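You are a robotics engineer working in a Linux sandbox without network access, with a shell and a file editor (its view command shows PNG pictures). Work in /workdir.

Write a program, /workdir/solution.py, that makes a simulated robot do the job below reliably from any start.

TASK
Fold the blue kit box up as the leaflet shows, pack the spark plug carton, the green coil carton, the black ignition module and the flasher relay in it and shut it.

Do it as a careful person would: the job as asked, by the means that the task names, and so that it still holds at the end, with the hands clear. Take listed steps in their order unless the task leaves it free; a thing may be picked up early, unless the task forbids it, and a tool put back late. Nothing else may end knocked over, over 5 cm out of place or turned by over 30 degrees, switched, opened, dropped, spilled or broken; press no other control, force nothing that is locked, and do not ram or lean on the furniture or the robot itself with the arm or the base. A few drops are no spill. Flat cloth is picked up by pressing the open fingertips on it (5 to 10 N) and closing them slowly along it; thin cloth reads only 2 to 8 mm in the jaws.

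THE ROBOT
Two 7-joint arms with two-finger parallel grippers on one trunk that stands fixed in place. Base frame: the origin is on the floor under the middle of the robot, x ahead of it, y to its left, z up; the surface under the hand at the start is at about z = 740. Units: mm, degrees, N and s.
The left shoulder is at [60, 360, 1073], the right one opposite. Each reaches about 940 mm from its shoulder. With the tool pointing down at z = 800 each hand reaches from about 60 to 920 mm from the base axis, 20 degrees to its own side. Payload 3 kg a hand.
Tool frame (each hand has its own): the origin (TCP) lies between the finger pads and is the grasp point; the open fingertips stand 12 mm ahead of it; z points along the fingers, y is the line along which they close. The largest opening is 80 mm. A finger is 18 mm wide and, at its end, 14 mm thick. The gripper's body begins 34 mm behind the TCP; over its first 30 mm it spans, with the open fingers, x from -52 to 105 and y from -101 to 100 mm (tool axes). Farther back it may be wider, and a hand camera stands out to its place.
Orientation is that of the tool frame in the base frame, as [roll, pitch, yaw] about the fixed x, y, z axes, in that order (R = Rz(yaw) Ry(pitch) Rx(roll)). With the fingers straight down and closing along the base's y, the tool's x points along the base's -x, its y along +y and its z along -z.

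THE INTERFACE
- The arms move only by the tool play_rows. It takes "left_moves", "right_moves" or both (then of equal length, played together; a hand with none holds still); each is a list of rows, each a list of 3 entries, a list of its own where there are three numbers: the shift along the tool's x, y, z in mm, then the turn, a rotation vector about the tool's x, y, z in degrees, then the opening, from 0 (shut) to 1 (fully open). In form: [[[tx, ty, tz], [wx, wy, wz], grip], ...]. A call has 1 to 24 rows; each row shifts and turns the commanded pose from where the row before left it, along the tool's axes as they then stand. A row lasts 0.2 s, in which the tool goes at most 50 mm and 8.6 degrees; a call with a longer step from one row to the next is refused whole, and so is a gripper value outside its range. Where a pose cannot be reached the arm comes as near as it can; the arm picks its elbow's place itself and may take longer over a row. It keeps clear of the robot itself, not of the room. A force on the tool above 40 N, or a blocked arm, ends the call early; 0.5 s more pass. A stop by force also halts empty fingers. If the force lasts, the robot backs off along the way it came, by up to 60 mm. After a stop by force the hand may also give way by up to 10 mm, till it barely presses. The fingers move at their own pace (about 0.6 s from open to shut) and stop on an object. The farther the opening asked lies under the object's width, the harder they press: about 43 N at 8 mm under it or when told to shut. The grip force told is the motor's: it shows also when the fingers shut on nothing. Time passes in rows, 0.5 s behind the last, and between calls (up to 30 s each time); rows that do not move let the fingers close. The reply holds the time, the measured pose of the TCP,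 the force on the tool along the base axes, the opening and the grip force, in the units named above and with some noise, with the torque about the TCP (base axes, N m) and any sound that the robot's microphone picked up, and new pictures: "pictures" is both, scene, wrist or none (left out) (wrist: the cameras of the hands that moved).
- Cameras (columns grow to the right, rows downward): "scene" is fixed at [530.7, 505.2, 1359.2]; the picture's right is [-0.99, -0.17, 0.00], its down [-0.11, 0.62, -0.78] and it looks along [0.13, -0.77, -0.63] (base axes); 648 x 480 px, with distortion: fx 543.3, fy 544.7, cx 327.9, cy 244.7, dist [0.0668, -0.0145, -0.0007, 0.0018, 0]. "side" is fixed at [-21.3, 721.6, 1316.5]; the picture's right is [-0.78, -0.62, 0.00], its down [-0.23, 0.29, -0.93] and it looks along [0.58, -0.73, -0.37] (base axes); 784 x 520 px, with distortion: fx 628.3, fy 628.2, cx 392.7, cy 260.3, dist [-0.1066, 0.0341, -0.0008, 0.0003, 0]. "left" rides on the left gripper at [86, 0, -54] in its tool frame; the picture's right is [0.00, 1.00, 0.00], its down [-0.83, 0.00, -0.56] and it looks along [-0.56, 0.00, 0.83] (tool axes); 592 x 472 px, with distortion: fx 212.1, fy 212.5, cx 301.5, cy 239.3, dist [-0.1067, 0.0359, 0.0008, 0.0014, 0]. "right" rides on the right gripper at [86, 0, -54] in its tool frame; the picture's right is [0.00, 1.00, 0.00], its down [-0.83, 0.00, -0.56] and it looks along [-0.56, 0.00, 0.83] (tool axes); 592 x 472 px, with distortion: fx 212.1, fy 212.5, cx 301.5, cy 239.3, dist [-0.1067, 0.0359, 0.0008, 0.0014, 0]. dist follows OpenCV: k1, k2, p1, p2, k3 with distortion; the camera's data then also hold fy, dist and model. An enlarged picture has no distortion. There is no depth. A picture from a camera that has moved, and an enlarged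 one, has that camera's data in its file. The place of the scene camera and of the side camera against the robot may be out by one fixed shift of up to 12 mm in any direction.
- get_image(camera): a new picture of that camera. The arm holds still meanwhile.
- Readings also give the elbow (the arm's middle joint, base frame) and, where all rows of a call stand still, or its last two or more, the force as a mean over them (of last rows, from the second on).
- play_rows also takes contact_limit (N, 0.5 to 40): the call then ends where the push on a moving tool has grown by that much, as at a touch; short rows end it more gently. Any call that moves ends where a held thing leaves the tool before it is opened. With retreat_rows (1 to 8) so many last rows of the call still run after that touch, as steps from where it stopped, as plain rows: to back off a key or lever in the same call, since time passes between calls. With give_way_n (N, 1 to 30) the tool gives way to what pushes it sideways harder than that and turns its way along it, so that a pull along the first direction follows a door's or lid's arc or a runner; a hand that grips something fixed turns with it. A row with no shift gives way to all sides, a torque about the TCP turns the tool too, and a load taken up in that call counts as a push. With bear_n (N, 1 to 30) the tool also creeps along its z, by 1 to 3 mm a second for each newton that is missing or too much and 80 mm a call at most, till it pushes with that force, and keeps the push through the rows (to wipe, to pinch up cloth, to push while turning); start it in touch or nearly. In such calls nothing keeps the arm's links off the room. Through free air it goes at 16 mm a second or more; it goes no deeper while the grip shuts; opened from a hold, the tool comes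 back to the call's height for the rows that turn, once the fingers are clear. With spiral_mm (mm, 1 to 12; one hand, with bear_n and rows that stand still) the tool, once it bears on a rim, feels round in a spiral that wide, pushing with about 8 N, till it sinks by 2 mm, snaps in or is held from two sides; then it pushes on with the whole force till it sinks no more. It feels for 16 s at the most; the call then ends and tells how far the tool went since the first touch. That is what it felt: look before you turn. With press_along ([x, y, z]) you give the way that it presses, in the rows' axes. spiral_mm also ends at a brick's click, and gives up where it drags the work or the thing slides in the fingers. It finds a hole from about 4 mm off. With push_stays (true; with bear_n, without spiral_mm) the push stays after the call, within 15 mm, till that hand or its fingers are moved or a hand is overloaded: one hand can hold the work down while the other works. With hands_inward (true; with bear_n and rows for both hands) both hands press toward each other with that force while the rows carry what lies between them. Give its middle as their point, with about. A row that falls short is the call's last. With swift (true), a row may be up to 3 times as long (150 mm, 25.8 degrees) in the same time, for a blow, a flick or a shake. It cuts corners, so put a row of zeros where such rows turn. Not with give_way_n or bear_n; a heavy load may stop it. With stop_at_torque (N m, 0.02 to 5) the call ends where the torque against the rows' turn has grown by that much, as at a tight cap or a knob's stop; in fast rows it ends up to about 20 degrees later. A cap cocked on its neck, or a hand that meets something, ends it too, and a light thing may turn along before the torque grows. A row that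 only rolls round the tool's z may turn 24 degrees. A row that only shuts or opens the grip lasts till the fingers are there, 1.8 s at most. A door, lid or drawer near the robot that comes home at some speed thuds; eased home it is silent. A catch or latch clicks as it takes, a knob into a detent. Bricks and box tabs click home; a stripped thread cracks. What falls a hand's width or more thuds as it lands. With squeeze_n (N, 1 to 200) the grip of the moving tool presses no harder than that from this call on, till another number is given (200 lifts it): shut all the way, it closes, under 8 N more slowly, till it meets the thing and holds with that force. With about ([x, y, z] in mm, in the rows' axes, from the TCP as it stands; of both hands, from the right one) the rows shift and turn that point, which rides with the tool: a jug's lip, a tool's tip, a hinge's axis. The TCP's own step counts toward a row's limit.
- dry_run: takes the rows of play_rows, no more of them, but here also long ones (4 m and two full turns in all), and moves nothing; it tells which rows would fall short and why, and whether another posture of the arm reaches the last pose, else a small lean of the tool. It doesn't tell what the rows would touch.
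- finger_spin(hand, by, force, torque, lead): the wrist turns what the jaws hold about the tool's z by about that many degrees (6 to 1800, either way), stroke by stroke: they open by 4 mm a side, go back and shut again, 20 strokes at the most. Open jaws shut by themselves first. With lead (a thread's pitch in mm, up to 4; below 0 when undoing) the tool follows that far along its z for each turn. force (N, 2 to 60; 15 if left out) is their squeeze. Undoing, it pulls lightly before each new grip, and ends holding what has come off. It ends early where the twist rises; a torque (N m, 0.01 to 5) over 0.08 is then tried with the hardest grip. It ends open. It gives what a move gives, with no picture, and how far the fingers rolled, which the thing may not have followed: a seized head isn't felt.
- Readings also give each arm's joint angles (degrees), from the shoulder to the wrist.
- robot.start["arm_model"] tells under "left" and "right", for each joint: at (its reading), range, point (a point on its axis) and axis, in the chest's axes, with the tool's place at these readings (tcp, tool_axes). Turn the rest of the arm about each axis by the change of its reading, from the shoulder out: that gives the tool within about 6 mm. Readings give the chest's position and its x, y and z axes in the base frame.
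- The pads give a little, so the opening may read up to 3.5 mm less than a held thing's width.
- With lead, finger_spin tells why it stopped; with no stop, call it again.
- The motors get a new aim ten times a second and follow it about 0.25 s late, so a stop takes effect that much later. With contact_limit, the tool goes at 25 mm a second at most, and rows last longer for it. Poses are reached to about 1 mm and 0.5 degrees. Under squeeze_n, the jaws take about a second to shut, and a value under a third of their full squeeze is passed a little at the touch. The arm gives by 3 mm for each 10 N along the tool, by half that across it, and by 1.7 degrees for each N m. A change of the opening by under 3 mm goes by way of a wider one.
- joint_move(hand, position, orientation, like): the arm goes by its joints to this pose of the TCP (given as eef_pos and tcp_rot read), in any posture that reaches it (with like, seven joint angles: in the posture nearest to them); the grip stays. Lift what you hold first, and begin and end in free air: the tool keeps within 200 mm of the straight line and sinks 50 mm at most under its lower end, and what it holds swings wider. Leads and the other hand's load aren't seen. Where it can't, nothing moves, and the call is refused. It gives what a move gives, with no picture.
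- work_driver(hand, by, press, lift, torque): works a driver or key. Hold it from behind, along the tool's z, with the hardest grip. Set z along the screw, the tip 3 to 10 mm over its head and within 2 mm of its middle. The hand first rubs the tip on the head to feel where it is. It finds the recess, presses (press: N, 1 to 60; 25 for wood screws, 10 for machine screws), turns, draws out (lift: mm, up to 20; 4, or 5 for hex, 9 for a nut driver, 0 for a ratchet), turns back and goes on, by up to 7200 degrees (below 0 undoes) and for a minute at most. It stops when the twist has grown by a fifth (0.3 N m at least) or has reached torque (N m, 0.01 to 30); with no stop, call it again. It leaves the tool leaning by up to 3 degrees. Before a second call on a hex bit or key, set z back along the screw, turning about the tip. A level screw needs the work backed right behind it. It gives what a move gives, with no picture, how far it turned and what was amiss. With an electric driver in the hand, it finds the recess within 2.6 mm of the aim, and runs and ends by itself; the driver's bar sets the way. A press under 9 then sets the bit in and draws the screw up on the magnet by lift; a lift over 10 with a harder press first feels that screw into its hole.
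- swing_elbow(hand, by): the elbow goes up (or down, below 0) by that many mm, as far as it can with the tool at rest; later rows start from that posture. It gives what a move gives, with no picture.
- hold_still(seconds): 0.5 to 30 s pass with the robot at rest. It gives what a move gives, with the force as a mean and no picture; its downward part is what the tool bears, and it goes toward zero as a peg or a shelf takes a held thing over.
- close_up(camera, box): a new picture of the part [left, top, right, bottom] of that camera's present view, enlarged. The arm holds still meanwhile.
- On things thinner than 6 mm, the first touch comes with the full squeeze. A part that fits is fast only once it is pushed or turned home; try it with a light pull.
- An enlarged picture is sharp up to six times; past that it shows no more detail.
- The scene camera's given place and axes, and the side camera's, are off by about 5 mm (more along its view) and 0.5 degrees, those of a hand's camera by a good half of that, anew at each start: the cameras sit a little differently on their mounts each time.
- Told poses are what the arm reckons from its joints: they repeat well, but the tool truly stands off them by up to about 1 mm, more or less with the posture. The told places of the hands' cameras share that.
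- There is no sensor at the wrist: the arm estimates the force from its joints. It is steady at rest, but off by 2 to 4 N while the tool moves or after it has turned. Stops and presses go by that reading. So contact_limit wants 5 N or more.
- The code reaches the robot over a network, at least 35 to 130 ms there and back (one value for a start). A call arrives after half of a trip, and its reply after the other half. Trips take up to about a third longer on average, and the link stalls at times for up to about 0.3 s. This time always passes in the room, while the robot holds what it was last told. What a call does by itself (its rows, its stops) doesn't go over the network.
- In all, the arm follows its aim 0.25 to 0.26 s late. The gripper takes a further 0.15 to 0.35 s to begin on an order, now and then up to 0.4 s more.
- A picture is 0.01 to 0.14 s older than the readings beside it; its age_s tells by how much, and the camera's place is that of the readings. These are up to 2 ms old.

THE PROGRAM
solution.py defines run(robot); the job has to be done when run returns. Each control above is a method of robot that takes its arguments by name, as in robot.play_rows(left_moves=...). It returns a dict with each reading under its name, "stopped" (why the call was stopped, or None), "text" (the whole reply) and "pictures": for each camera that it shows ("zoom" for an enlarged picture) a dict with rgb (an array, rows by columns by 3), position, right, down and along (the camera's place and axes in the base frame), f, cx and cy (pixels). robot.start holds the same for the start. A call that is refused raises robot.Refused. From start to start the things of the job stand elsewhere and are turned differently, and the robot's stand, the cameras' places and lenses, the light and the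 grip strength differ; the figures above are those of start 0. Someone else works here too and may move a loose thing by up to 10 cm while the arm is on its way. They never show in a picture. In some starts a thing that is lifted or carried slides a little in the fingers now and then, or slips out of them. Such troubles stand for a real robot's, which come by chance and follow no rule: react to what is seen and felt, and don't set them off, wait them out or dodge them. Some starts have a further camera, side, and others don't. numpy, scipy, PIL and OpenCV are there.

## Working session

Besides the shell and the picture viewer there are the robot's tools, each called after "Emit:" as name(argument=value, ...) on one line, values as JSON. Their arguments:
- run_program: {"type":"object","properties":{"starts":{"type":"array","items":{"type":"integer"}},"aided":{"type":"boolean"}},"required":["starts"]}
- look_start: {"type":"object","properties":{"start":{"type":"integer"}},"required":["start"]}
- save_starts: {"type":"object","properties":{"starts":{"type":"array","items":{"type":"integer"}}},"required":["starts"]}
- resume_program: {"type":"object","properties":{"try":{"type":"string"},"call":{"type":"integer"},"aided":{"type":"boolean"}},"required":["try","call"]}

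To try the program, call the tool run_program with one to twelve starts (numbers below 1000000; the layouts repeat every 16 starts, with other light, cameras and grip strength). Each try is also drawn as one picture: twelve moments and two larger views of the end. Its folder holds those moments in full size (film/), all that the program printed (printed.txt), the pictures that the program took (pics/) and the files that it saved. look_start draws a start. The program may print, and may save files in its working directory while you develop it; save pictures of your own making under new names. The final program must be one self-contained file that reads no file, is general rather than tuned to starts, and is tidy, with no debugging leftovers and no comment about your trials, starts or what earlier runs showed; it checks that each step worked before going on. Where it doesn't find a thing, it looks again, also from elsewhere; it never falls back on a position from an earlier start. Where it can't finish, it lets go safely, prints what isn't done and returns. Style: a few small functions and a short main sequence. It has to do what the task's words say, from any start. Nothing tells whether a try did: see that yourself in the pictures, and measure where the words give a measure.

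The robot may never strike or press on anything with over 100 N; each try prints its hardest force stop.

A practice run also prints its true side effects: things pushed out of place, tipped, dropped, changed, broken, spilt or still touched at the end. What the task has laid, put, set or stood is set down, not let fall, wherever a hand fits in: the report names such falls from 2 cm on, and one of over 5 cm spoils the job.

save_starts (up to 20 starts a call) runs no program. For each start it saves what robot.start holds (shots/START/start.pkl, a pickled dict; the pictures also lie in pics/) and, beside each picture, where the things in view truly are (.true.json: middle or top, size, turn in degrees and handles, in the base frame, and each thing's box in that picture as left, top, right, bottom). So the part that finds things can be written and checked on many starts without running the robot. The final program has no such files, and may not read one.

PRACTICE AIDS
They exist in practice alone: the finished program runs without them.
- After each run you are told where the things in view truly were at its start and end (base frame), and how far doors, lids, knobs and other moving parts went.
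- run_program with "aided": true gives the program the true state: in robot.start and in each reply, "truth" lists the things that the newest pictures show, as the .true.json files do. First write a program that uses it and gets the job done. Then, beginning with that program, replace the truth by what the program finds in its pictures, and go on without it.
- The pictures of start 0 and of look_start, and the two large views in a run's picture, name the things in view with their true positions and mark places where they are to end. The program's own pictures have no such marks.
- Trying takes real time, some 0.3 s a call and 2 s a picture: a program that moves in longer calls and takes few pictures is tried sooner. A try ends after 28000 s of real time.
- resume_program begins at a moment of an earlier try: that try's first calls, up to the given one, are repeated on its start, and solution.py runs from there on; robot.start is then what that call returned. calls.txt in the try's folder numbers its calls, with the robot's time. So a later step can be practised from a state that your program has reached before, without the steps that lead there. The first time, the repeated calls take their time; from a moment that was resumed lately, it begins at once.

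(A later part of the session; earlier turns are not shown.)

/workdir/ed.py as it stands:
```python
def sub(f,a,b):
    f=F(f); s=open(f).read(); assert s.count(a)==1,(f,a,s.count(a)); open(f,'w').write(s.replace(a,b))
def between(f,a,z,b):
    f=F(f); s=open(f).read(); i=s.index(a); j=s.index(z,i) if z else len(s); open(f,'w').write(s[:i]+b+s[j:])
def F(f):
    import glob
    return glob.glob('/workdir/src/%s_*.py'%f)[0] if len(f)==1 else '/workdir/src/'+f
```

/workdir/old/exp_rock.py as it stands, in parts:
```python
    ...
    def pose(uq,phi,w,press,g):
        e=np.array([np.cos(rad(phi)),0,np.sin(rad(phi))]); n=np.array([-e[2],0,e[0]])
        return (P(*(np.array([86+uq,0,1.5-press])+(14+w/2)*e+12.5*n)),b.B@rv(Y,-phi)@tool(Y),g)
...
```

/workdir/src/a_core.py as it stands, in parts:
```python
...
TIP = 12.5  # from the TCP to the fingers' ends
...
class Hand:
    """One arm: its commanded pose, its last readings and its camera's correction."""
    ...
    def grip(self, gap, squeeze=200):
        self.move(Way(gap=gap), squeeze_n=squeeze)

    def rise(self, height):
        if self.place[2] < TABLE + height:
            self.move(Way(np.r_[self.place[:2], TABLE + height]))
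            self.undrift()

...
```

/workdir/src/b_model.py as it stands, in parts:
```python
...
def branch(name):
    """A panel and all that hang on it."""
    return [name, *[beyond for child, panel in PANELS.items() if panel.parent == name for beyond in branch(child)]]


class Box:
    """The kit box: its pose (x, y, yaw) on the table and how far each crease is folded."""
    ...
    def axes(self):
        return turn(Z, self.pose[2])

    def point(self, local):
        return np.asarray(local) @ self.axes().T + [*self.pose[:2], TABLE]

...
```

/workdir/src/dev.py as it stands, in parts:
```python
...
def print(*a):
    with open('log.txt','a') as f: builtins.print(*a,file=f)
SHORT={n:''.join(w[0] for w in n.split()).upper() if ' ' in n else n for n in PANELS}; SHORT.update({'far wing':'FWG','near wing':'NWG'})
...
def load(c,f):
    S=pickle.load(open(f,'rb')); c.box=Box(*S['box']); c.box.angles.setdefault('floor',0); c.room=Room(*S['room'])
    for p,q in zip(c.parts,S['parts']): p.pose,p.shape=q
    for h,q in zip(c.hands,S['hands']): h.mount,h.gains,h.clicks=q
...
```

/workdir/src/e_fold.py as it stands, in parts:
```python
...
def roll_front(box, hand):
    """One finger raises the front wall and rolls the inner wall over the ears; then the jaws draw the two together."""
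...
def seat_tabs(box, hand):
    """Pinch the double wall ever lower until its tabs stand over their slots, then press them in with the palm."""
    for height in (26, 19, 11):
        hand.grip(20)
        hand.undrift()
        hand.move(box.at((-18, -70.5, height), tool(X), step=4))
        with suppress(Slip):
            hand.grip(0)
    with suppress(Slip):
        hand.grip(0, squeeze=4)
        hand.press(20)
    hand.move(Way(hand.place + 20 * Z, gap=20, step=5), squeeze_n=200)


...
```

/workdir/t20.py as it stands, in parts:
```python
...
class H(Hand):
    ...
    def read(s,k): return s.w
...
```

View /workdir/runs/101_start136/film.png

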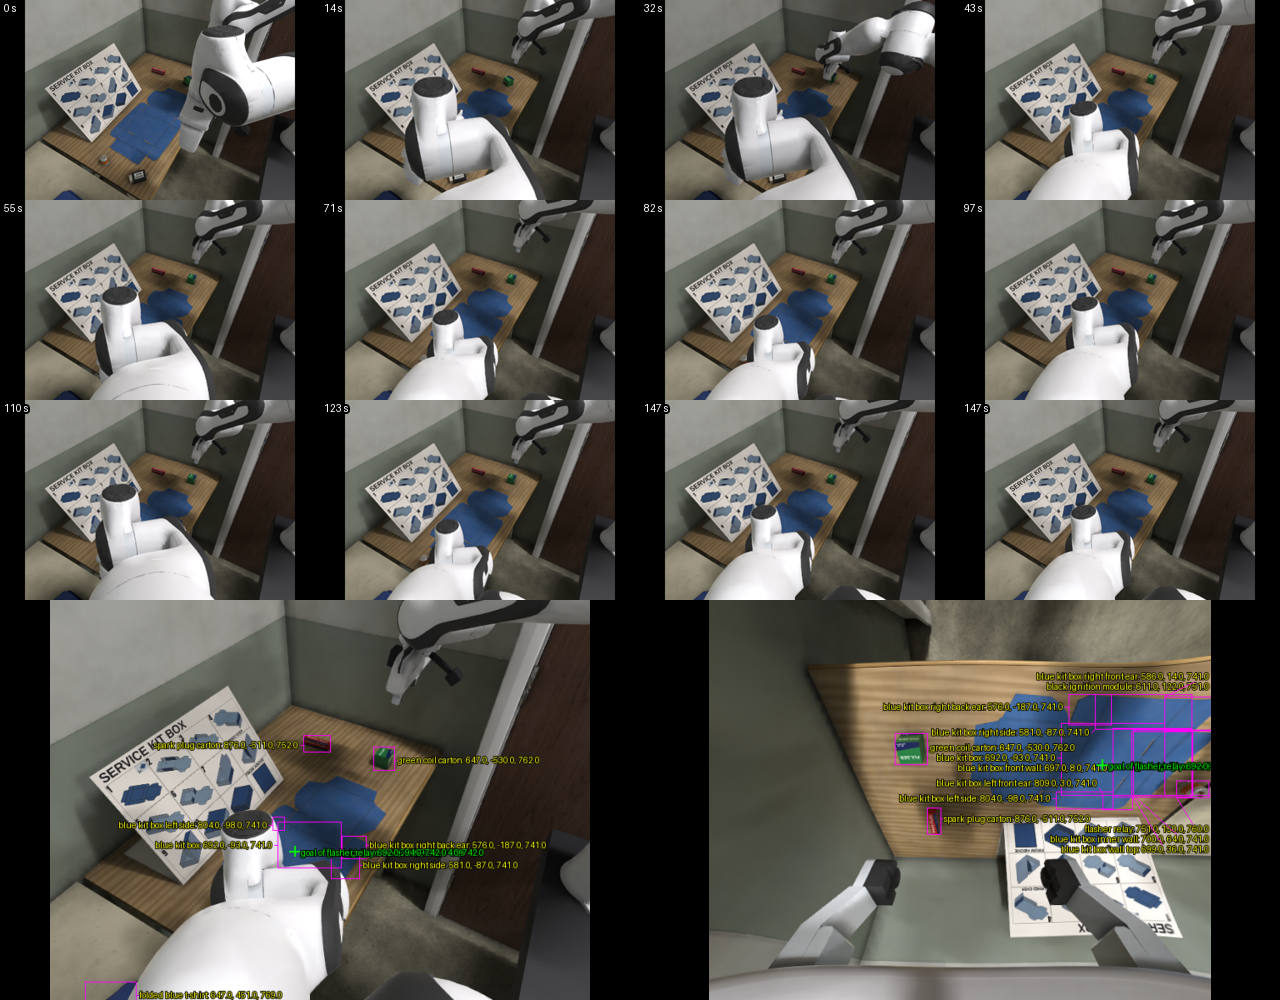

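```bash
cd /workdir; ./lf 101_start134 'STEP 3' 48 200; ./lf 101_start132 'STEP 4' 14 200;  ./lf 101_start128 'STEP 4' 12 200; cat src/arms.py
```

```text
STEP 3 fold_front_ears #275 t=385 real 392
 #284 t=396 box lr [591.6 -111. 180. ] err [0.6 0. 0. ] NFE=-21/-23 NBE=-23/-23 FFE=-16/-17 FBE=-17/-17
 #299 t=418 box l [592.1 -111.7 179.6] err [1.1 -0.7 -0.4] NFE=-22 NBE=-23/-23 FFE=-16/-17 FBE=-17/-17
 #314 t=455 box l [592.3 -111.6 179.5] err [0.3 -0.6 -0.5] NBE=-23/-23 FFE=-16 FBE=-17/-17
 #317 t=458 box l [592.3 -111.6 179.5] err [0.3 -0.6 -0.5] NBE=-23/-23 FFE=-17 FBE=-17/-17
 #335 t=498 box l [593.1 -110.6 179.4] err [1.1 0.4 -0.6] NBE=-23/-23 FBE=-17/-17
STEP 4 fold_front #335 t=498 real 526
 #344 t=509 box lr [591.2 -111.1 180.3] err [-0.8 -0.1 0.3] NBE=-23/-23 FBE=-17/-17
 #359 t=531 box l [591.8 -111.9 179.4] err [-0.2 -0.9 -0.6] NBE=-23/-23 FBE=-17
 #363 t=541 None [] l [606.3 76.6 754.7] F[-0.7 14. 5.6] w0.0
 #372 t=558 box l [592.3 -110.4 179.4] err [-0.7 1.6 -0.6] IW=5/-2 NBE=-23/-23 FBE=-17
 #385 t=582 box l [593.2 -112.1 179.1] err [-0.8 -0.1 0.1] FW=18/18 WT=0/4 IW=5/0 NBE=-23/-23 FBE=-17
 #399 t=614 stopped in row 5 (left hand): the held thing left ['stopped in row 5 (left hand): the held thing left the tool'] l [612.2 -39.8 779. ] F[-0.8 -1.2 3. ] w8.6
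 #455 t=696 box l [592.4 -116.1 179.3] err [0.4 -2.1 -0.7]/73 IW=40/105 NBE=-23 FBE=-17/-17
 TROUBLE #455 the tabs have not clicked into their slots [('fold_front', 1100)]
 #467 t=710 box lr [593.1 -113.5 179.7] err [1.1 0.5 -0.3]/73 IW=40/105 NBE=-23/-23 FBE=-17/-17
 #482 t=730 box l [592.9 -115.3 179.2] err [-0.1 -1.3 0.2] WT=53/73 IW=70/106 NBE=-23/-23 FBE=-17
 CLOSE #486 8 plate/plate door 222
 #547 t=836 box l [595.4 -119. 179. ] err [-0.6 -2. -0. ] IW=40/94 NBE=-23/-22 FBE=-17
 TROUBLE #547 the tabs have not clicked into their slots [('fold_front', 1100)]
 #559 t=852 box lr [599.2 -116.5 178.8] err [3.2 0.5 -0.2] IW=40/94 NBE=-23/-22 FBE=-17/-17
 #573 t=872 box l [596. -119.1 178.9] err [-0. -2.1 -0.1] WT=56/85 IW=37/94 NBE=-23/-22 FBE=-17
 CLOSE #577 9 plate/plate door 218
 #594 t=907 None ['heard: click, click'] l [616.1 -50.4 760.7] F[-3.8 2.9 19.8] w6.5
 #614 t=930 box l [598.4 -123.9 178.6] err [0.4 -1.9 -0.4] IW=40/91 NBE=-23 FBE=-17
STEP 5 fold_back_ears #614 t=930 real 972
 #624 t=941 box lr [601.3 -121.1 178.6] err [3.3 0.9 -0.4] NBE=-23/-22 FBE=-17/-17
 #634 t=956 box l [598.3 -123.9 178.6] err [0.3 -1.9 -0.4] NBE=-23 FBE=-17/-17
 #643 t=967 box r [599.2 -121.5 178.1] err [0.2 0.5 -0.9] NBE=-23/-22 FBE=-17/-17
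 #650 t=992 box r [599.8 -122.3 178.2] err [0.8 0.7 -0.8] NBE=90/92 FBE=-17/-17
 #653 t=995 box r [600.1 -122. 178. ] err [1.1 1. -1. ] NBE=90/92 FBE=-18/-17
 #660 t=1020 box r [600.3 -122.8 178. ] err [1.3 0.2 -1. ] NBE=90/92 FBE=94/91
STEP 6 fold_wings_and_flap #660 t=1020 real 1073
 #674 t=1035 box lr [602.2 -121.9 178.5] err [3.2 1.1 -0.5] NBE=90/92 FBE=94/91
 #689 t=1057 box r [602.1 -123.4 178.4] err [2.1 0.6 -0.6] NBE=90/92 FBE=94/91
 #700 t=1092 box r [603.2 -123.5 178.8] err [2.2 0.5 -0.2] NBE=90/92 NWG=93/92 FBE=94/91
 #703 t=1094 box r [602.9 -123.4 178.8] err [1.9 0.6 -0.2] NBE=90/92 NWG=93/92 FBE=94/91
 #705 t=1100 None [] r [737.3 -364.9 754.8] F[12.7 -1.2 -2.6] w0.0
 #714 t=1128 box r [603.6 -124. 178.5] err [2.6 -0. -0.5] NBE=90/92 NWG=93/92 FBE=94/91 FWG=92/91
 #717 t=1131 box r [603.7 -124.2 178.5] err [2.7 -0.2 -0.5] NBE=90/92 NWG=93/92 FBE=94/91 FWG=92/91
 CLOSE #721 -8 knob/plate door 158
 #732 t=1158 box r [603.7 -123.2 178.5] err [2.7 0.8 -0.5] flap=50/49 NBE=90/92 NWG=93/91 FBE=94/91 FWG=92/91
STEP 7 fold_back_wall #732 t=1158 real 1225
 #739 t=1168 box lr [603.3 -123.4 178.7] err [2.3 -0.4 -0.3] flap=50/49 NBE=90/92 NWG=93/91 FBE=94/91 FWG=92/91
 #749 t=1182 box l [600.4 -124.9 178.6] err [-0.6 -1.9 -0.4] flap=50/49 NBE=90/92 NWG=93 FBE=94/91 FWG=92
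 #766 t=1227 box r [603.5 -126.2 178.6] err [2.5 -0.2 -0.4] BW=35 flap=45/43 NBE=90/92 NWG=93 FBE=94/91 FWG=92
STEP 8 pack #766 t=1227 real 1305
 #778 t=1241 box lr [603.8 -125.7 178.7] err [2.8 -0.7 -0.3] BW=35/32 flap=45/43 NBE=90/92 NWG=93/91 FBE=94/91 FWG=92/91
STEP 4 fold_front #276 t=422 real 503
 #285 t=432 box lr [592.3 -110.8 178.9] err [1.3 2.2 -0.1] NBE=-17/-17 FBE=-19/-18
 #302 t=455 box l [591.9 -112.6 179.7] err [-0.1 0.4 0.7] NBE=-17/-17 FBE=-19
 #315 t=479 box l [592.8 -111.4 179.6] err [-0.2 1.6 0.6] FW=21/20 NBE=-17/-17 FBE=-19
 #330 t=510 stopped in row 5 (left hand): the held thing left ['stopped in row 5 (left hand): the held thing left the tool'] l [610.8 -39.3 779.4] F[-0.3 -0.3 -0.5] w8.8
 #366 t=575 None ['heard: click, click'] l [611.7 -41.8 760. ] F[-6. 4.6 19.6] w6.5
 #386 t=598 box l [592.9 -114.9 180.3] err [-0.1 -0.9 0.3] IW=40/91 NBE=-17/-17 FBE=-19
STEP 5 fold_back_ears #386 t=598 real 714
 #396 t=609 box lr [593.5 -112.5 179.6] err [0.5 1.5 -0.4] NBE=-17/-17 FBE=-19/-18
 #406 t=621 box l [593.3 -114.7 180.4] err [0.3 -0.7 0.4] NBE=-17 FBE=-19/-18
 #415 t=632 box r [593.2 -113. 179.6] err [0.2 1. -0.4] NBE=-18/-17 FBE=-19/-18
 #422 t=656 box r [593.1 -113.6 179.7] err [-0.9 0.4 -0.3] NBE=89/92 FBE=-19/-18
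 #425 t=659 box r [593.2 -113.6 179.7] err [-0.8 0.4 -0.3] NBE=89/92 FBE=-18/-18
 #432 t=684 box r [593.6 -113.4 179.4] err [-0.4 1.6 -0.6] NBE=89/91 FBE=90/90
STEP 4 fold_front #309 t=484 real 541
 #321 t=498 box lr [594.5 -112.2 179.1] err [0.5 1.8 0.1] NBE=-21/-21 FBE=-18/-17
 #337 t=522 box l [595.1 -114. 178.9] err [1.1 -0. -0.1] NBE=-21/-21 FBE=-18
 #350 t=547 box l [596.3 -113.6 178.7] err [0.3 1.4 -0.3] FW=20/19 NBE=-21/-21 FBE=-18
 #388 t=618 None ['heard: click, click'] l [616. -44.3 759.9] F[-3.3 -0.9 18.7] w6.5
 #407 t=642 box l [596.8 -117.6 178.6] err [0.8 -1.6 -0.4] IW=40/90 NBE=-21 FBE=-18/-17
STEP 5 fold_back_ears #407 t=642 real 725
 #417 t=654 box lr [596.4 -114.6 178.9] err [0.4 1.4 -0.1] NBE=-21/-21 FBE=-18/-17
 #426 t=667 box l [596.3 -117.3 178.6] err [0.3 -1.3 -0.4] NBE=-21/-21 FBE=-18
 #435 t=679 box r [596.5 -116.5 178.3] err [0.5 -0.5 -0.7] NBE=-22/-21 FBE=-18/-17
 #442 t=705 box r [596.9 -116.6 178.1] err [-0.1 -0.6 -0.9] NBE=90/92 FBE=-18/-17
 #445 t=707 box r [597.1 -116.1 178.1] err [0.1 -0.1 -0.9] NBE=90/92 FBE=-17/-17

import pickle
AM=pickle.load(open('/workdir/shots/9/start.pkl','rb'))['arm_model']
def fk(n,q):
    M=AM[n]; R=np.eye(3); t=np.array([0,0,1073.]); P=[]; A=[]
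    for a,q0,p,ax in zip(q,M['at'],M['point'],M['axis']):
        p=np.array(p); P.append(R@p+t); A.append(R@ax); Q=turn(ax,a-q0); t=t+R@(p-Q@p); R=R@Q
    return R@M['tcp']+t,R@np.array(M['tool_axes']).T,P,A
def caps(n,q):
    t,R,P,A=fk(n,q); W=P[4]; x,y,z=R.T; A=np.array(A)*(-1 if n=='left' else 1)
    C={'upper':(P[1],P[2],60),'elbow':(P[3]-55*A[3],P[3]+55*A[3],57),'fore':(W-384*A[4],W-200*A[4],57),'plate':(W-220*A[4]+55*A[5],W+90*A[5],40),'l6':(W-5*A[5],W+50*A[5],50),'l6b':(W,t-207*z,47),
       'col':(t-250*z,t-130*z,45),'knob':(t-125*z-60*x,t-125*z,28),'hand':(t-68*z-75*y,t-68*z+75*y,30),'cam':(t-68*z+95*x,t-90*z+30*x,20),'fing':(t,t-30*z,14)}
    return np.repeat([*C],12),np.concatenate([np.linspace(a,b,12) for a,b,r in C.values()]),np.repeat([c[2] for c in C.values()],12)
def gap_between(ql,qr):
    (nl,pl,rl),(nr,pr,rr)=caps('left',ql),caps('right',qr); D=cdist(pl,pr)-rl[:,None]-rr; i,j=np.unravel_index(D.argmin(),D.shape)
    return D.min(),nl[i]+'/'+nr[j]
def ik(n,p,A,ey,q):
    def f(q):
        t,R,P,_=fk(n,q); return np.r_[t-p,5*Rotation.from_matrix(R.T@A).as_rotvec(degrees=True),P[3][1]-ey]
    return least_squares(f,q).x
```

```bash
cd /workdir && ls runs/101_start134 | grep -v pkl; head -c 600 runs/101_start134/calls.txt; for d in runs/09[23458]_* runs/10[01]_*; do echo -n "${d##*/}:$(grep -c 'bear_n.: 20\|bear_n=20' $d/calls.txt) "; done; sed -n 392,412p runs/101_start134/calls.txt | cut -c1-150
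```

```text
arms.txt
calls.txt
film
film.png
log.txt
pics
printed.txt
solution.py
1 1.8 s play_rows
2 4.0 s joint_move
3 5.3 s joint_move
4 6.4 s joint_move
5 7.5 s joint_move
6 8.6 s joint_move
7 9.6 s joint_move
8 13.4 s joint_move
9 13.6 s get_image
10 13.8 s get_image
11 16.7 s dry_run
12 16.8 s dry_run
13 16.9 s dry_run
14 17.2 s dry_run
15 17.4 s dry_run
16 17.5 s dry_run
17 19.4 s play_rows
18 20.8 s play_rows
19 21.9 s joint_move
20 22.9 s joint_move
21 24.2 s joint_move
22 25.1 s joint_move
23 25.2 s get_image
24 25.7 s dry_run
25 26.7 s play_rows
26 28.1 s play_rows
27 30.3 s play_rows
28 31.9 s play_rows
29 32.4 s dry_run
30 33.6 s play_rows
31 35.2 s play_rows
3092_start100:0 092_start101:0 092_start104:0 092_start105:0 092_start107:0 092_start109:0 092_start96:0 092_start97:0 093_start102:0 093_start103:0 093_start106:0 093_start108:0 093_start110:0 093_start111:0 093_start98:0 093_start99:0 094_start1:0 094_start15:0 095_start106:0 095_start112:0 095_start113:0 095_start114:0 095_start115:0 095_start116:0 095_start117:0 095_start118:0 098_start119:0 098_start120:0 098_start121:0 098_start122:0 098_start123:0 098_start124:0 098_start125:0 098_start126:0 100_start124:0 100_start127:0 100_start128:0 100_start130:0 100_start131:0 100_start137:0 101_start128:0 101_start131:0 101_start132:0 101_start133:0 101_start134:0 101_start135:0 101_start136:0 101_start138:0 392 592.3 s play_rows
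393 597.7 s play_rows
394 601.9 s play_rows
395 605.5 s play_rows
396 609.2 s play_rows
397 610.8 s play_rows
398 612.4 s play_rows
399 614.0 s play_rows
400 614.8 s play_rows
401 616.8 s play_rows
402 617.6 s play_rows
403 618.8 s play_rows
404 620.0 s play_rows
405 621.0 s play_rows
406 622.6 s play_rows
407 628.2 s play_rows
408 629.5 s play_rows
409 630.9 s play_rows
410 631.7 s play_rows
411 633.1 s play_rows
412 634.7 s play_rows
```

```bash
cd /workdir && cat > rounds.py <<'F'
import re,sys,glob
for d in sorted(sum((glob.glob('runs/%s_*'%p) for p in sys.argv[1:]),[])):
    try: L=open(d+'/log.txt').read().split('STEP 4')[1].split('STEP 5')[0].split('\n')
    except: continue
    t0=None; o=[]
    for l in L:
        m=re.search(r'#(\d+) t=(\d+)',l)
        if ' box l ' in l: t0=int(m[2]); e=re.search(r'err \[([^\]]*)',l); e=e and e[1].split()[1]
        if 'left the tool' in l: o.append('slip')
        if 'heard' in l: o.append('%d(e%s)'%(int(m[2])-t0,e))
    print(d[5:].replace('start',''),*o,end=' | ')
F
python3 rounds.py 092 095 098 100 101
```

```text
092_100 72(e-0.5) | 092_101 62(e-0.1) | 092_104 72(e-0.3) | 092_105 62(e-1.7) | 092_107 61(e0.2) | 092_109 57(e1.3) | 092_96 37(e-2.1) | 092_97 slip 78(e1.3) | 095_106 62(e-0.8) | 095_112 57(e-0.6) | 095_113 59(e0.2) | 095_114 57(e0.5) | 095_115 77(e-1.2) | 095_116 65(e-0.) | 095_117 68(e1.7) | 095_118 60(e-0.1) | 098_119 slip 54(e-0.2) | 098_120 65(e1.) | 098_121 slip 60(e1.2) | 098_122 slip 75(e-0.7) | 098_123 58(e0.4) | 098_124 63(e1.2) | 098_125 67(e0.8) | 098_126 slip slip slip 68(e0.5) | 100_124 45(e-0.2) | 100_127 70(e2.7) | 100_128 | 100_130 46(e3.9) | 100_131 43(e2.1) | 100_137 47(e0.4) | 101_128 71(e1.4) | 101_131 slip 44(e2.2) | 101_132 slip 96(e1.6) | 101_133 50(e2.3) | 101_134 slip 35(e-2.1) | 101_135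 slip 43(e1.5) | 101_138 slip 44(e1.5) | 
```

```bash
cd /workdir && cat > x3.py <<'F'
def exp(c):
    load(c,'/workdir/runs/101_start134/state4.pkl'); box,hand=c.box,c.left
    box.pose=np.array([593.2,-112.1,179.1]); box.angles['front wall']=18
    def r(tag):
        p=tp(c,('left','scene')); B=Box(p); l=(hand.read('eef_pos')-B.point((0,0,0)))@B.axes()
        print(tag,'#%d'%SPY.n,l-(0,0,TIP),'F',hand.read('ft_force')@B.axes(),'w',hand.read('width'),'yaw %.1f'%(p[2]-box.pose[2]),*['%s=%.1f'%(SHORT[n],SPY.fresh[n]['now']) for n in (*branch('front wall'),'near side','far side','near front ear','far front ear') if n in SPY.fresh])
    mv=Hand.move
    def move(h,*a,**k):
        try: return mv(h,*a,**k)
        finally:
            if h is hand: r(str(k)[:18])
    Hand.move=move
    roll_front(box,hand); c.right.rise(40)
    for _ in range(2):
        if hand.clicks<2: seat_tabs(box,hand)
F
./mx x3.py
```

```text
(no output)
```

Emit:
resume_program(try="101_start134", call=385, aided=true)

```text
start 134: the program ran to its end; ended at 632 s after 66 calls; force stops 0; side effects: none; picture: runs/102_start134/film.png
truly, at the start (base frame, mm): blue kit box middle [661.0, -204.0, 741.0], turned 157.0 degrees; spark plug carton middle [594.0, -546.0, 753.0], turned -117.0 degrees; blue kit box inside top [660.0, -205.0, 742.0], turned 157.0 degrees; green coil carton middle [710.0, -534.0, 762.0], turned -67.0 degrees; black ignition module middle [608.0, 148.0, 751.0], turned -167.0 degrees; flasher relay middle [760.0, -6.0, 760.0], turned -57.0 degrees; blue kit box right lid wing middle [487.0, -348.0, 741.0], turned to 0.0 degrees (shut 90.0, open 0.0); blue kit box lid flap middle [545.0, -471.0, 741.0], turned to -0.0 degrees (shut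 90.0, open 0.0); blue kit box lid middle [582.0, -385.0, 741.0], turned to -0.0 degrees (shut 90.0, open 0.0); blue kit box right back ear middle [519.0, -251.0, 741.0], turned to 0.0 degrees (shut 90.0, open 0.0); blue kit box right front ear middle [599.0, -67.0, 741.0], turned to -0.0 degrees (shut 90.0, open 0.0); blue kit box back wall middle [621.0, -296.0, 741.0], turned to 0.0 degrees (shut 90.0, open 0.0); blue kit box left lid wing middle [675.0, -430.0, 741.0], turned to 0.0 degrees (shut 90.0, open 0.0); blue kit box right side middle [558.0, -160.0, 741.0], turned to -0.0 degrees (shut 90.0, open 0.0); blue kit box inner wall middle [723.0, -60.0, 741.0], turned to -0.0 degrees (shut 90.0, open 0.0); blue kit box wall top middle [712.0, -86.0, 741.0], turned to -0.0 degrees (shut 90.0, open 0.0)
truly, at the end (base frame, mm): blue kit box middle [594.0, -115.0, 741.0], turned 179.0 degrees; spark plug carton middle [589.0, -551.0, 752.0], turned 180.0 degrees; blue kit box inside top [594.0, -116.0, 742.0], turned 179.0 degrees; green coil carton middle [710.0, -534.0, 762.0], turned -67.0 degrees; black ignition module middle [665.0, 150.0, 751.0], turned 91.0 degrees; flasher relay middle [755.0, 120.0, 760.0], turned -28.0 degrees; blue kit box front wall middle [595.0, -40.0, 767.0], turned to 89.5 degrees (shut 90.0, open 0.0); blue kit box inner wall middle [595.0, -45.0, 767.0], turned to 89.9 degrees (shut 90.0, open 0.0); blue kit box wall top middle [595.0, -42.0, 793.0], turned to 89.3 degrees (shut 90.0, open 0.0); blue kit box left front ear middle [652.0, -43.0, 767.0], turned to 89.6 degrees (shut 90.0, open 0.0); blue kit box right back ear middle [496.0, -211.0, 767.0], turned to -22.7 degrees (shut 90.0, open 0.0); blue kit box back wall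 middle [593.0, -215.0, 741.0], turned to -0.1 degrees (shut 90.0, open 0.0); blue kit box right front ear middle [538.0, -42.0, 767.0], turned to 89.6 degrees (shut 90.0, open 0.0); blue kit box left side middle [680.0, -116.0, 767.0], turned to 90.2 degrees (shut 90.0, open 0.0); blue kit box lid middle [592.0, -312.0, 741.0], turned to 0.1 degrees (shut 90.0, open 0.0); blue kit box right lid wing middle [489.0, -315.0, 741.0], turned to 0.5 degrees (shut 90.0, open 0.0)
truly, parts that move: blue kit box right lid wing turns from 90 (shut) to 0 (open) degrees: 0 at the start, 0 to 0.5 on the way, 0.5 at the end; blue kit box lid flap turns from 90 (shut) to 0 (open) degrees: -0 at the start, -0.1 to 0.3 on the way, 0.3 at the end; blue kit box lid turns from 90 (shut) to 0 (open) degrees: -0 at the start, -0 to 0.5 on the way, 0.1 at the end; blue kit box right back ear turns from 90 (shut) to 0 (open) degrees: 0 at the start, -44.9 to 0.2 on the way, -22.7 at the end; blue kit box right front ear turns from 90 (shut) to 0 (open) degrees: -0 at the start, -45 to 154.6 on the way, 89.6 at the end; blue kit box back wall turns from 90 (shut) to 0 (open) degrees: 0 at the start, -0.5 to 0.3 on the way, -0.1 at the end; blue kit box left lid wing turns from 90 (shut) to 0 (open) degrees: 0 at the start, 0 to 0.3 on the way, 0.3 at the end; blue kit box right side turns from 90 (shut) to 0 (open) degrees: -0 at the start, -0 to 153.7 on the way, 90.1 at the end
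```

```bash
cd /workdir && cut -c1-200 runs/102_*/log.txt | tr -s ' '
```

```text
{'roaming': True} #10 [ -16.6 -220.9 72.1] F [0.4 1.8 1.9] w 30.2 yaw -0.1 FW=17.7 WT=3.5 IW=0.3 NS=90.1 FFE=88.3
{} #14 [-17. -62.8 56.6] F [ 1.7 -0.4 4.6] w 30.0 yaw -0.1 FW=90.5 WT=76.6 IW=10.9 FS=90.4 NFE=90.1 FFE=90.1
{} #17 [-16.7 -61.3 26. ] F [1.3 2.8 4.2] w 30.5 yaw -0.1 FW=90.5 WT=102.6 IW=37.8 FS=90.4 NFE=90.0 FFE=90.0
{'squeeze_n': 200} #20 [-16.6 -63.4 25.6] F [2.3 2.8 3.6] w 24.0 yaw -0.1 FW=90.1 WT=99.4 IW=37.3 FS=90.4 NFE=89.7 FFE=89.7
{'squeeze_n': 200} #23 [-17.2 -67.1 25.8] F [2.6 1.9 4.3] w 17.8 yaw -0.1 FW=90.2 WT=101.0 IW=56.2 FS=90.4 NFE=89.8 FFE=89.8
{'squeeze_n': 200} #26 [-17. -69.3 25.9] F [3.9 2.4 4.4] w 14.6 yaw -0.1 FW=89.4 WT=98.7 IW=64.3 FS=90.4 NFE=89.6 FFE=89.6
 #27 t=614 stopped in row 5 (left hand): the held thing left ['stopped in row 5 (left hand): the held thing left the tool; the commanded pose is now the measured one'] l [612.2 -40.3 779.3] F[-2.1
{'squeeze_n': 200} #29 [-16.9 -73. 26.8] F [2.1 2.1 1.8] w 7.0 yaw -0.1 FW=89.5 WT=85.7 IW=93.8 FS=90.2 NFE=89.6 FFE=89.6
 drift #30 r [ 2. -0.7 10.3]
{'squeeze_n': 200} #33 [-17.5 -72.2 27.2] F [2.6 0. 2.4] w 20.0 yaw -0.1 FW=89.5 WT=86.1 IW=93.1 FS=90.2 NFE=89.6 FFE=89.6
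{} #36 [-17.7 -70.1 26. ] F [2.8 0. 3.1] w 20.0 yaw -0.1 FW=89.5 WT=86.1 IW=93.1 FS=90.2 NFE=89.6 FFE=89.6
{'squeeze_n': 200} #39 [-17.6 -73.1 26.1] F [2.7 0.3 2.6] w 6.2 yaw -0.1 FW=89.7 WT=87.0 IW=93.5 FS=90.2 NFE=89.6 FFE=89.6
{'squeeze_n': 200} #42 [-17.5 -73.1 26.1] F [2.7 1. 2.9] w 20.2 yaw -0.1 FW=89.5 WT=86.7 IW=92.5 FS=90.2 NFE=89.6 FFE=89.6
{} #45 [-17.9 -73.5 19.6] F [1.2 1.5 2.4] w 20.2 yaw -0.1 FW=89.5 WT=86.7 IW=92.5 FS=90.2 NFE=89.6 FFE=89.6
{'squeeze_n': 200} #48 [-17.9 -72.6 19.6] F [1.3 1.7 1.8] w 6.2 yaw -0.1 FW=89.7 WT=87.8 IW=92.8 FS=90.2 NFE=89.6 FFE=89.6
{'squeeze_n': 200} #51 [-17.9 -72.6 19.6] F [1.1 1.6 2.1] w 20.2 yaw -0.1 FW=89.5 WT=87.4 IW=91.8 FS=90.2 NFE=89.6 FFE=89.6
{} #54 [-17.8 -72.1 11.6] F [1.8 0.4 1.8] w 20.2 yaw -0.1 FW=89.5 WT=87.4 IW=91.8 FS=90.2 NFE=89.6 FFE=89.6
 #55 t=627 None ['heard: click, click'] l [613. -42.1 763.8] F[-1.3 -0.4 1.5] w6.2
{'squeeze_n': 200} #57 [-17.7 -72.2 11.3] F [1.3 0.4 1.5] w 6.2 yaw -0.1 FW=89.7 WT=88.5 IW=92.1 FS=90.2 NFE=89.6 FFE=89.6
{'squeeze_n': 4} #60 [-17.7 -73.2 11.4] F [0.7 0.5 1.3] w 6.5 yaw -0.1 FW=89.5 WT=88.5 IW=92.0 FS=90.2 NFE=89.6 FFE=89.6
{'bear_n': 20, 'pu #63 [-17.8 -72.3 8.1] F [ 2.9 -2.2 19.5] w 6.5 yaw -0.1 FW=89.7 WT=89.2 IW=91.3 FS=90.2 NFE=89.6 FFE=89.6
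{'squeeze_n': 200} #66 [-17.4 -73.2 18.6] F [-0.1 1.7 1. ] w 20.5 yaw -0.1 FW=89.5 WT=89.3 IW=89.9 FS=90.2 NFE=89.6 FFE=89.6
```

```bash
cd /workdir && sed -i 's/    roll_front(box,hand); c.right.rise(40)/    r("start"); c.right.rise(40)/' x3.py && ./mx x3.py
```

```text
(no output)
```

Emit:
resume_program(try="101_start134", call=399, aided=true)

```text
start 134: the program ran to its end; ended at 660 s after 75 calls; force stops 0; side effects: none; picture: runs/103_start134/film.png
truly, at the start (base frame, mm): blue kit box middle [661.0, -204.0, 741.0], turned 157.0 degrees; spark plug carton middle [594.0, -546.0, 753.0], turned -117.0 degrees; blue kit box inside top [660.0, -205.0, 742.0], turned 157.0 degrees; green coil carton middle [710.0, -534.0, 762.0], turned -67.0 degrees; black ignition module middle [608.0, 148.0, 751.0], turned -167.0 degrees; flasher relay middle [760.0, -6.0, 760.0], turned -57.0 degrees; blue kit box right lid wing middle [487.0, -348.0, 741.0], turned to 0.0 degrees (shut 90.0, open 0.0); blue kit box lid flap middle [545.0, -471.0, 741.0], turned to -0.0 degrees (shut 90.0, open 0.0); blue kit box lid middle [582.0, -385.0, 741.0], turned to -0.0 degrees (shut 90.0, open 0.0); blue kit box right back ear middle [519.0, -251.0, 741.0], turned to 0.0 degrees (shut 90.0, open 0.0); blue kit box right front ear middle [599.0, -67.0, 741.0], turned to -0.0 degrees (shut 90.0, open 0.0); blue kit box back wall middle [621.0, -296.0, 741.0], turned to 0.0 degrees (shut 90.0, open 0.0); blue kit box left lid wing middle [675.0, -430.0, 741.0], turned to 0.0 degrees (shut 90.0, open 0.0); blue kit box right side middle [558.0, -160.0, 741.0], turned to -0.0 degrees (shut 90.0, open 0.0); blue kit box inner wall middle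 [723.0, -60.0, 741.0], turned to -0.0 degrees (shut 90.0, open 0.0); blue kit box wall top middle [712.0, -86.0, 741.0], turned to -0.0 degrees (shut 90.0, open 0.0)
truly, at the end (base frame, mm): blue kit box middle [593.0, -114.0, 741.0], turned 179.0 degrees; spark plug carton middle [589.0, -551.0, 752.0], turned 180.0 degrees; blue kit box inside top [593.0, -116.0, 742.0], turned 179.0 degrees; green coil carton middle [710.0, -534.0, 762.0], turned -67.0 degrees; black ignition module middle [665.0, 150.0, 751.0], turned 91.0 degrees; flasher relay middle [755.0, 120.0, 760.0], turned -28.0 degrees; blue kit box front wall middle [594.0, -40.0, 767.0], turned to 89.5 degrees (shut 90.0, open 0.0); blue kit box inner wall middle [594.0, -45.0, 767.0], turned to 90.4 degrees (shut 90.0, open 0.0); blue kit box wall top middle [594.0, -42.0, 793.0], turned to 88.8 degrees (shut 90.0, open 0.0); blue kit box left front ear middle [651.0, -43.0, 767.0], turned to 89.6 degrees (shut 90.0, open 0.0); blue kit box right back ear middle [494.0, -211.0, 767.0], turned to -22.6 degrees (shut 90.0, open 0.0); blue kit box back wall middle [591.0, -215.0, 741.0], turned to -0.1 degrees (shut 90.0, open 0.0); blue kit box right front ear middle [537.0, -41.0, 767.0], turned to 89.6 degrees (shut 90.0, open 0.0); blue kit box left side middle [679.0, -115.0, 767.0], turned to 89.2 degrees (shut 90.0, open 0.0); blue kit box lid middle [590.0, -312.0, 741.0], turned to 0.1 degrees (shut 90.0, open 0.0); blue kit box right lid wing middle [487.0, -314.0, 741.0], turned to 0.4 degrees (shut 90.0, open 0.0)
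truly, parts that move: blue kit box right lid wing turns from 90 (shut) to 0 (open) degrees: 0 at the start, 0 to 0.4 on the way, 0.4 at the end; blue kit box lid flap turns from 90 (shut) to 0 (open) degrees: -0 at the start, -0 to -0 on the way, -0 at the end; blue kit box lid turns from 90 (shut) to 0 (open) degrees: -0 at the start, -0 to 0.1 on the way, 0.1 at the end; blue kit box right back ear turns from 90 (shut) to 0 (open) degrees: 0 at the start, -22.7 to 0 on the way, -22.6 at the end; blue kit box right front ear turns from 90 (shut) to 0 (open) degrees: -0 at the start, -0 to 90.1 on the way, 89.6 at the end; blue kit box back wall turns from 90 (shut) to 0 (open) degrees: 0 at the start, -0.2 to 0.1 on the way, -0.1 at the end; blue kit box left lid wing turns from 90 (shut) to 0 (open) degrees: 0 at the start, 0 to 0 on the way, 0 at the end; blue kit box right side turns from 90 (shut) to 0 (open) degrees: -0 at the start, -0 to 90.1 on the way, 90.1 at the end
```

```bash
cd /workdir && cut -c1-200 runs/103_*/log.txt | tr -s ' ' | sed 's/.squeeze_n.: //'
```

```text
start #2 [-16.8 -72.6 26.6] F [0.8 1.2 3. ] w 8.6 yaw -0.1 FW=89.6 WT=73.3 IW=104.4 FS=88.7 NFE=89.6 FFE=89.6
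 drift #3 r [2.3 0.3 9.5]
{200} #6 [-18.5 -72.4 27.4] F [ 1.7 -0.1 3.5] w 20.5 yaw -0.1 FW=89.5 WT=73.9 IW=103.6 FS=88.7 NFE=89.6 FFE=89.6
{} #9 [-18.6 -70.3 26.9] F [2.4 0.3 3.3] w 20.5 yaw -0.1 FW=89.5 WT=73.9 IW=103.6 FS=88.7 NFE=89.6 FFE=89.6
{200} #12 [-18.6 -72.2 27. ] F [1. 2.2 4.4] w 5.9 yaw -0.1 FW=89.9 WT=69.1 IW=111.1 FS=88.5 NFE=89.8 FFE=89.8
{200} #15 [-18.6 -67.2 27. ] F [1.5 2.4 4. ] w 20.2 yaw -0.1 FW=88.4 WT=69.3 IW=86.3 FS=88.6 NFE=89.5 FFE=89.5
{} #18 [-18.7 -66.4 19.3] F [0.3 0.7 3.7] w 20.2 yaw -0.1 FW=88.6 WT=76.5 IW=83.6 FS=88.8 NFE=89.5 FFE=89.5
{200} #21 [-19.5 -72.4 19.3] F [-0. 0.3 3.4] w 6.2 yaw -0.1 FW=89.8 WT=72.0 IW=108.2 FS=88.7 NFE=89.6 FFE=89.6
{200} #24 [-18.7 -66.3 19.3] F [-0.1 0.5 3.2] w 20.5 yaw -0.1 FW=88.6 WT=71.3 IW=88.4 FS=88.7 NFE=89.5 FFE=89.5
{} #27 [-19.1 -66.4 11.9] F [-0. 0.7 3.8] w 20.5 yaw -0.1 FW=88.8 WT=77.0 IW=85.9 FS=88.7 NFE=89.5 FFE=89.5
{200} #30 [-18.9 -72.4 11.2] F [-0.1 0.5 2.3] w 6.2 yaw -0.1 FW=89.8 WT=71.8 IW=108.5 FS=88.6 NFE=89.6 FFE=89.6
{4} #33 [-18.9 -72.4 11.2] F [0.1 0.8 2.5] w 6.2 yaw -0.1 FW=89.8 WT=71.8 IW=108.5 FS=88.7 NFE=89.6 FFE=89.6
{'bear_n': 20, 'pu #36 [-18.7 -72.5 10.4] F [ 5.5 -3.6 20.7] w 6.2 yaw -0.1 FW=90.0 WT=73.8 IW=106.5 FS=88.7 NFE=89.6 FFE=89.6
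{200} #39 [-18.4 -73.5 21.3] F [ 1.3 0. -0.2] w 20.2 yaw -0.1 FW=89.5 WT=81.4 IW=97.7 FS=88.9 NFE=89.6 FFE=89.6
{200} #42 [-18.2 -73.3 21.2] F [ 1.6 0.2 -0.5] w 20.2 yaw -0.1 FW=89.5 WT=81.4 IW=97.7 FS=88.9 NFE=89.6 FFE=89.6
 drift #42 l [ 0.5 -0.8 9.2]
{} #45 [-17.9 -73.9 25.8] F [ 1.1 -1.7 1. ] w 20.2 yaw -0.1 FW=89.5 WT=81.4 IW=97.7 FS=88.9 NFE=89.6 FFE=89.6
{200} #48 [-17.8 -72.8 25.7] F [ 0.7 -1.9 0.6] w 6.2 yaw -0.1 FW=90.0 WT=82.5 IW=98.0 FS=89.0 NFE=89.6 FFE=89.6
{200} #51 [-17.9 -72.8 25.7] F [ 0.2 -2.1 0.8] w 20.2 yaw -0.1 FW=89.5 WT=82.1 IW=97.0 FS=89.0 NFE=89.6 FFE=89.6
{} #54 [-17.5 -73.1 19. ] F [ 1.1 -1.5 1.2] w 20.2 yaw -0.1 FW=89.5 WT=82.1 IW=97.0 FS=89.0 NFE=89.6 FFE=89.6
{200} #57 [-17.6 -73.1 19.2] F [ 0.9 -1.4 0.5] w 6.2 yaw -0.1 FW=90.0 WT=83.1 IW=97.5 FS=89.0 NFE=89.6 FFE=89.6
{200} #60 [-17.6 -73.2 19.2] F [ 1.1 -1.6 0.6] w 20.0 yaw -0.1 FW=89.5 WT=82.6 IW=96.5 FS=89.0 NFE=89.6 FFE=89.6
{} #63 [-17.5 -72.8 10.7] F [-0.5 -0.3 1.6] w 20.0 yaw -0.1 FW=89.5 WT=82.6 IW=96.5 FS=89.0 NFE=89.6 FFE=89.6
{200} #66 [-17.4 -72.9 10.5] F [-0.3 -0.3 1.6] w 6.2 yaw -0.1 FW=90.0 WT=83.3 IW=97.3 FS=89.0 NFE=89.6 FFE=89.6
{4} #69 [-17.5 -72.9 10.6] F [-0.6 -0.4 1.2] w 6.5 yaw -0.1 FW=89.6 WT=83.6 IW=96.9 FS=89.0 NFE=89.6 FFE=89.6
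 #70 t=658 None ['heard: click, click'] l [612.7 -42.3 760.7] F[-3.6 3. 19.5] w6.5
{'bear_n': 20, 'pu #72 [-18.4 -73. 8.2] F [ 3.7 -2.9 19.5] w 6.5 yaw -0.1 FW=89.6 WT=89.3 IW=91.2 FS=89.2 NFE=89.6 FFE=89.6
{200} #75 [-17.1 -73.1 19. ] F [-0.2 0.9 1.8] w 20.5 yaw -0.1 FW=89.5 WT=88.8 IW=90.4 FS=89.2 NFE=89.6 FFE=89.6
```

```bash
cd /workdir && sed -i "s/'w',hand.read('width'),'yaw %.1f'%(p\[2\]-box.pose\[2\])/'w',hand.read('width'),hand.read('finger_force')/; s/,'near front ear','far front ear'//" x3.py && sed -i "s/            if h is hand: r(str(k)\[:18\])/            if h is hand and (h.place[2]<767 or k.get('squeeze_n')==200 and a[0].place is not None): r(str(k)[:18])/; s/range(2)/range(3)/" x3.py && ./mx x3.py
```

```text
(no output)
```

Emit:
resume_program(try="101_start134", call=399, aided=true)

```text
start 134: the program ran to its end; ended at 672 s after 69 calls; force stops 0; side effects: none; picture: runs/104_start134/film.png
truly, at the start (base frame, mm): blue kit box middle [661.0, -204.0, 741.0], turned 157.0 degrees; spark plug carton middle [594.0, -546.0, 753.0], turned -117.0 degrees; blue kit box inside top [660.0, -205.0, 742.0], turned 157.0 degrees; green coil carton middle [710.0, -534.0, 762.0], turned -67.0 degrees; black ignition module middle [608.0, 148.0, 751.0], turned -167.0 degrees; flasher relay middle [760.0, -6.0, 760.0], turned -57.0 degrees; blue kit box right lid wing middle [487.0, -348.0, 741.0], turned to 0.0 degrees (shut 90.0, open 0.0); blue kit box lid flap middle [545.0, -471.0, 741.0], turned to -0.0 degrees (shut 90.0, open 0.0); blue kit box lid middle [582.0, -385.0, 741.0], turned to -0.0 degrees (shut 90.0, open 0.0); blue kit box right back ear middle [519.0, -251.0, 741.0], turned to 0.0 degrees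 (shut 90.0, open 0.0); blue kit box right front ear middle [599.0, -67.0, 741.0], turned to -0.0 degrees (shut 90.0, open 0.0); blue kit box back wall middle [621.0, -296.0, 741.0], turned to 0.0 degrees (shut 90.0, open 0.0); blue kit box left lid wing middle [675.0, -430.0, 741.0], turned to 0.0 degrees (shut 90.0, open 0.0); blue kit box right side middle [558.0, -160.0, 741.0], turned to -0.0 degrees (shut 90.0, open 0.0); blue kit box inner wall middle [723.0, -60.0, 741.0], turned to -0.0 degrees (shut 90.0, open 0.0); blue kit box wall top middle [712.0, -86.0, 741.0], turned to -0.0 degrees (shut 90.0, open 0.0)
truly, at the end (base frame, mm): blue kit box middle [592.0, -114.0, 741.0], turned 179.0 degrees; spark plug carton middle [589.0, -551.0, 752.0], turned 180.0 degrees; blue kit box inside top [592.0, -116.0, 742.0], turned 179.0 degrees; green coil carton middle [710.0, -534.0, 762.0], turned -67.0 degrees; black ignition module middle [665.0, 150.0, 751.0], turned 91.0 degrees; flasher relay middle [755.0, 120.0, 760.0], turned -28.0 degrees; blue kit box front wall middle [593.0, -40.0, 767.0], turned to 89.5 degrees (shut 90.0, open 0.0); blue kit box inner wall middle [593.0, -45.0, 768.0], turned to 90.7 degrees (shut 90.0, open 0.0); blue kit box wall top middle [593.0, -42.0, 793.0], turned to 88.5 degrees (shut 90.0, open 0.0); blue kit box right back ear middle [494.0, -211.0, 767.0], turned to -22.6 degrees (shut 90.0, open 0.0); blue kit box back wall middle [591.0, -215.0, 741.0], turned to -0.1 degrees (shut 90.0, open 0.0); blue kit box left side middle [679.0, -116.0, 767.0], turned to 89.2 degrees (shut 90.0, open 0.0); blue kit box lid middle [590.0, -312.0, 741.0], turned to 0.1 degrees (shut 90.0, open 0.0); blue kit box right lid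 wing middle [487.0, -314.0, 741.0], turned to 0.4 degrees (shut 90.0, open 0.0); blue kit box right side middle [506.0, -113.0, 767.0], turned to 89.2 degrees (shut 90.0, open 0.0); blue kit box left back ear middle [685.0, -215.0, 767.0], turned to -16.8 degrees (shut 90.0, open 0.0)
truly, parts that move: blue kit box right lid wing turns from 90 (shut) to 0 (open) degrees: 0 at the start, 0 to 0.4 on the way, 0.4 at the end; blue kit box lid flap turns from 90 (shut) to 0 (open) degrees: -0 at the start, -0 to -0 on the way, -0 at the end; blue kit box lid turns from 90 (shut) to 0 (open) degrees: -0 at the start, -0 to 0.1 on the way, 0.1 at the end; blue kit box right back ear turns from 90 (shut) to 0 (open) degrees: 0 at the start, -22.7 to 0 on the way, -22.6 at the end; blue kit box right front ear turns from 90 (shut) to 0 (open) degrees: -0 at the start, -0 to 89.6 on the way, 89.6 at the end; blue kit box back wall turns from 90 (shut) to 0 (open) degrees: 0 at the start, -0.1 to 0.1 on the way, -0.1 at the end; blue kit box left lid wing turns from 90 (shut) to 0 (open) degrees: 0 at the start, 0 to 0 on the way, 0 at the end; blue kit box right side turns from 90 (shut) to 0 (open) degrees: -0 at the start, -0 to 89.2 on the way, 89.2 at the end
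```

```bash
cd /workdir && cut -c1-200 runs/104_*/log.txt | tr -s ' ' | sed 's/.squeeze_n.: //'
```

```text
start #2 [-16.8 -72.6 26.6] F [0.8 1.2 3. ] w 8.6 0.8 FW=89.6 WT=73.3 IW=104.4 NS=88.7 FS=88.7
 drift #3 r [ 2.3 -0.3 10. ]
{} #13 [-18.9 -66.4 11.3] F [-0.9 1.5 1.9] w 20.5 0.1 FW=88.8 WT=78.1 IW=85.0 NS=88.7 FS=88.7
{200} #16 [-19. -72.3 11.7] F [-0.3 1.9 2.1] w 6.2 25.4 FW=89.8 WT=72.3 IW=108.0 NS=88.6 FS=88.6
{4} #19 [-19.1 -72.2 11.7] F [-0.5 2.1 1.7] w 6.2 25.5 FW=89.8 WT=72.3 IW=108.0 NS=88.7 FS=88.7
{'bear_n': 20, 'pu #22 [-18.7 -72.6 11.4] F [ 4.9 -3. 19.8] w 6.2 25.3 FW=90.0 WT=73.0 IW=107.3 NS=88.7 FS=88.7
{200} #25 [-18.5 -73.9 22.2] F [0.1 1.4 2.1] w 20.2 0.1 FW=89.6 WT=73.5 IW=105.3 NS=88.8 FS=88.8
 drift #26 l [ 0.2 -1.2 9.3]
{} #35 [-18.1 -66.7 10. ] F [-1.7 -0.4 1.5] w 20.2 0.1 FW=88.8 WT=77.5 IW=86.1 NS=88.7 FS=88.7
{200} #38 [-18.1 -72.7 10.1] F [-0.5 -0.5 1.7] w 6.2 19.1 FW=90.0 WT=71.7 IW=108.6 NS=88.7 FS=88.7
{4} #41 [-18.1 -72.7 10.1] F [-0.3 -0.4 1.5] w 6.2 19.3 FW=90.0 WT=71.7 IW=108.6 NS=88.7 FS=88.7
{'bear_n': 20, 'pu #44 [-17.8 -73.1 10. ] F [ 5. -4.5 18.9] w 6.2 19.1 FW=90.2 WT=75.6 IW=104.7 NS=88.8 FS=88.8
{200} #47 [-17.3 -72.8 20.3] F [-0.4 -0.4 1.4] w 20.2 0.1 FW=89.5 WT=84.0 IW=95.2 NS=89.0 FS=89.0
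 drift #48 l [ 0.6 -0.5 9.9]
{} #57 [-17.7 -72.8 10.3] F [ 0.7 -0.3 4.8] w 20.0 0.1 FW=89.5 WT=84.5 IW=94.7 NS=89.1 FS=89.1
{200} #60 [-17.8 -72.9 10.4] F [0.7 0. 4. ] w 6.2 43.8 FW=90.0 WT=85.3 IW=95.3 NS=89.1 FS=89.1
{4} #63 [-17.9 -72.9 10.4] F [ 0.3 -0.4 4. ] w 6.5 6.4 FW=89.7 WT=85.5 IW=95.0 NS=89.1 FS=89.1
 #64 t=670 None ['heard: click, click'] l [612.6 -42.5 760.5] F[-4. 3.3 20.2] w6.5
{'bear_n': 20, 'pu #66 [-18.3 -72.8 8. ] F [ 4.1 -3.2 20.2] w 6.5 6.2 FW=89.7 WT=88.5 IW=92.0 NS=89.2 FS=89.2
{200} #69 [-18.8 -73.2 18.9] F [ 0.7 -0.6 4.1] w 20.5 0.1 FW=89.5 WT=88.5 IW=90.7 NS=89.2 FS=89.2
```

```bash
cd /workdir; cat > e1.py <<'F'
from ed import *
sub('e',"hand.grip(0, squeeze=4)\n","hand.grip(hand.read('width') - 0.5)\n")
F
python3 e1.py; ./mx x3.py
```

```text
(no output)
```

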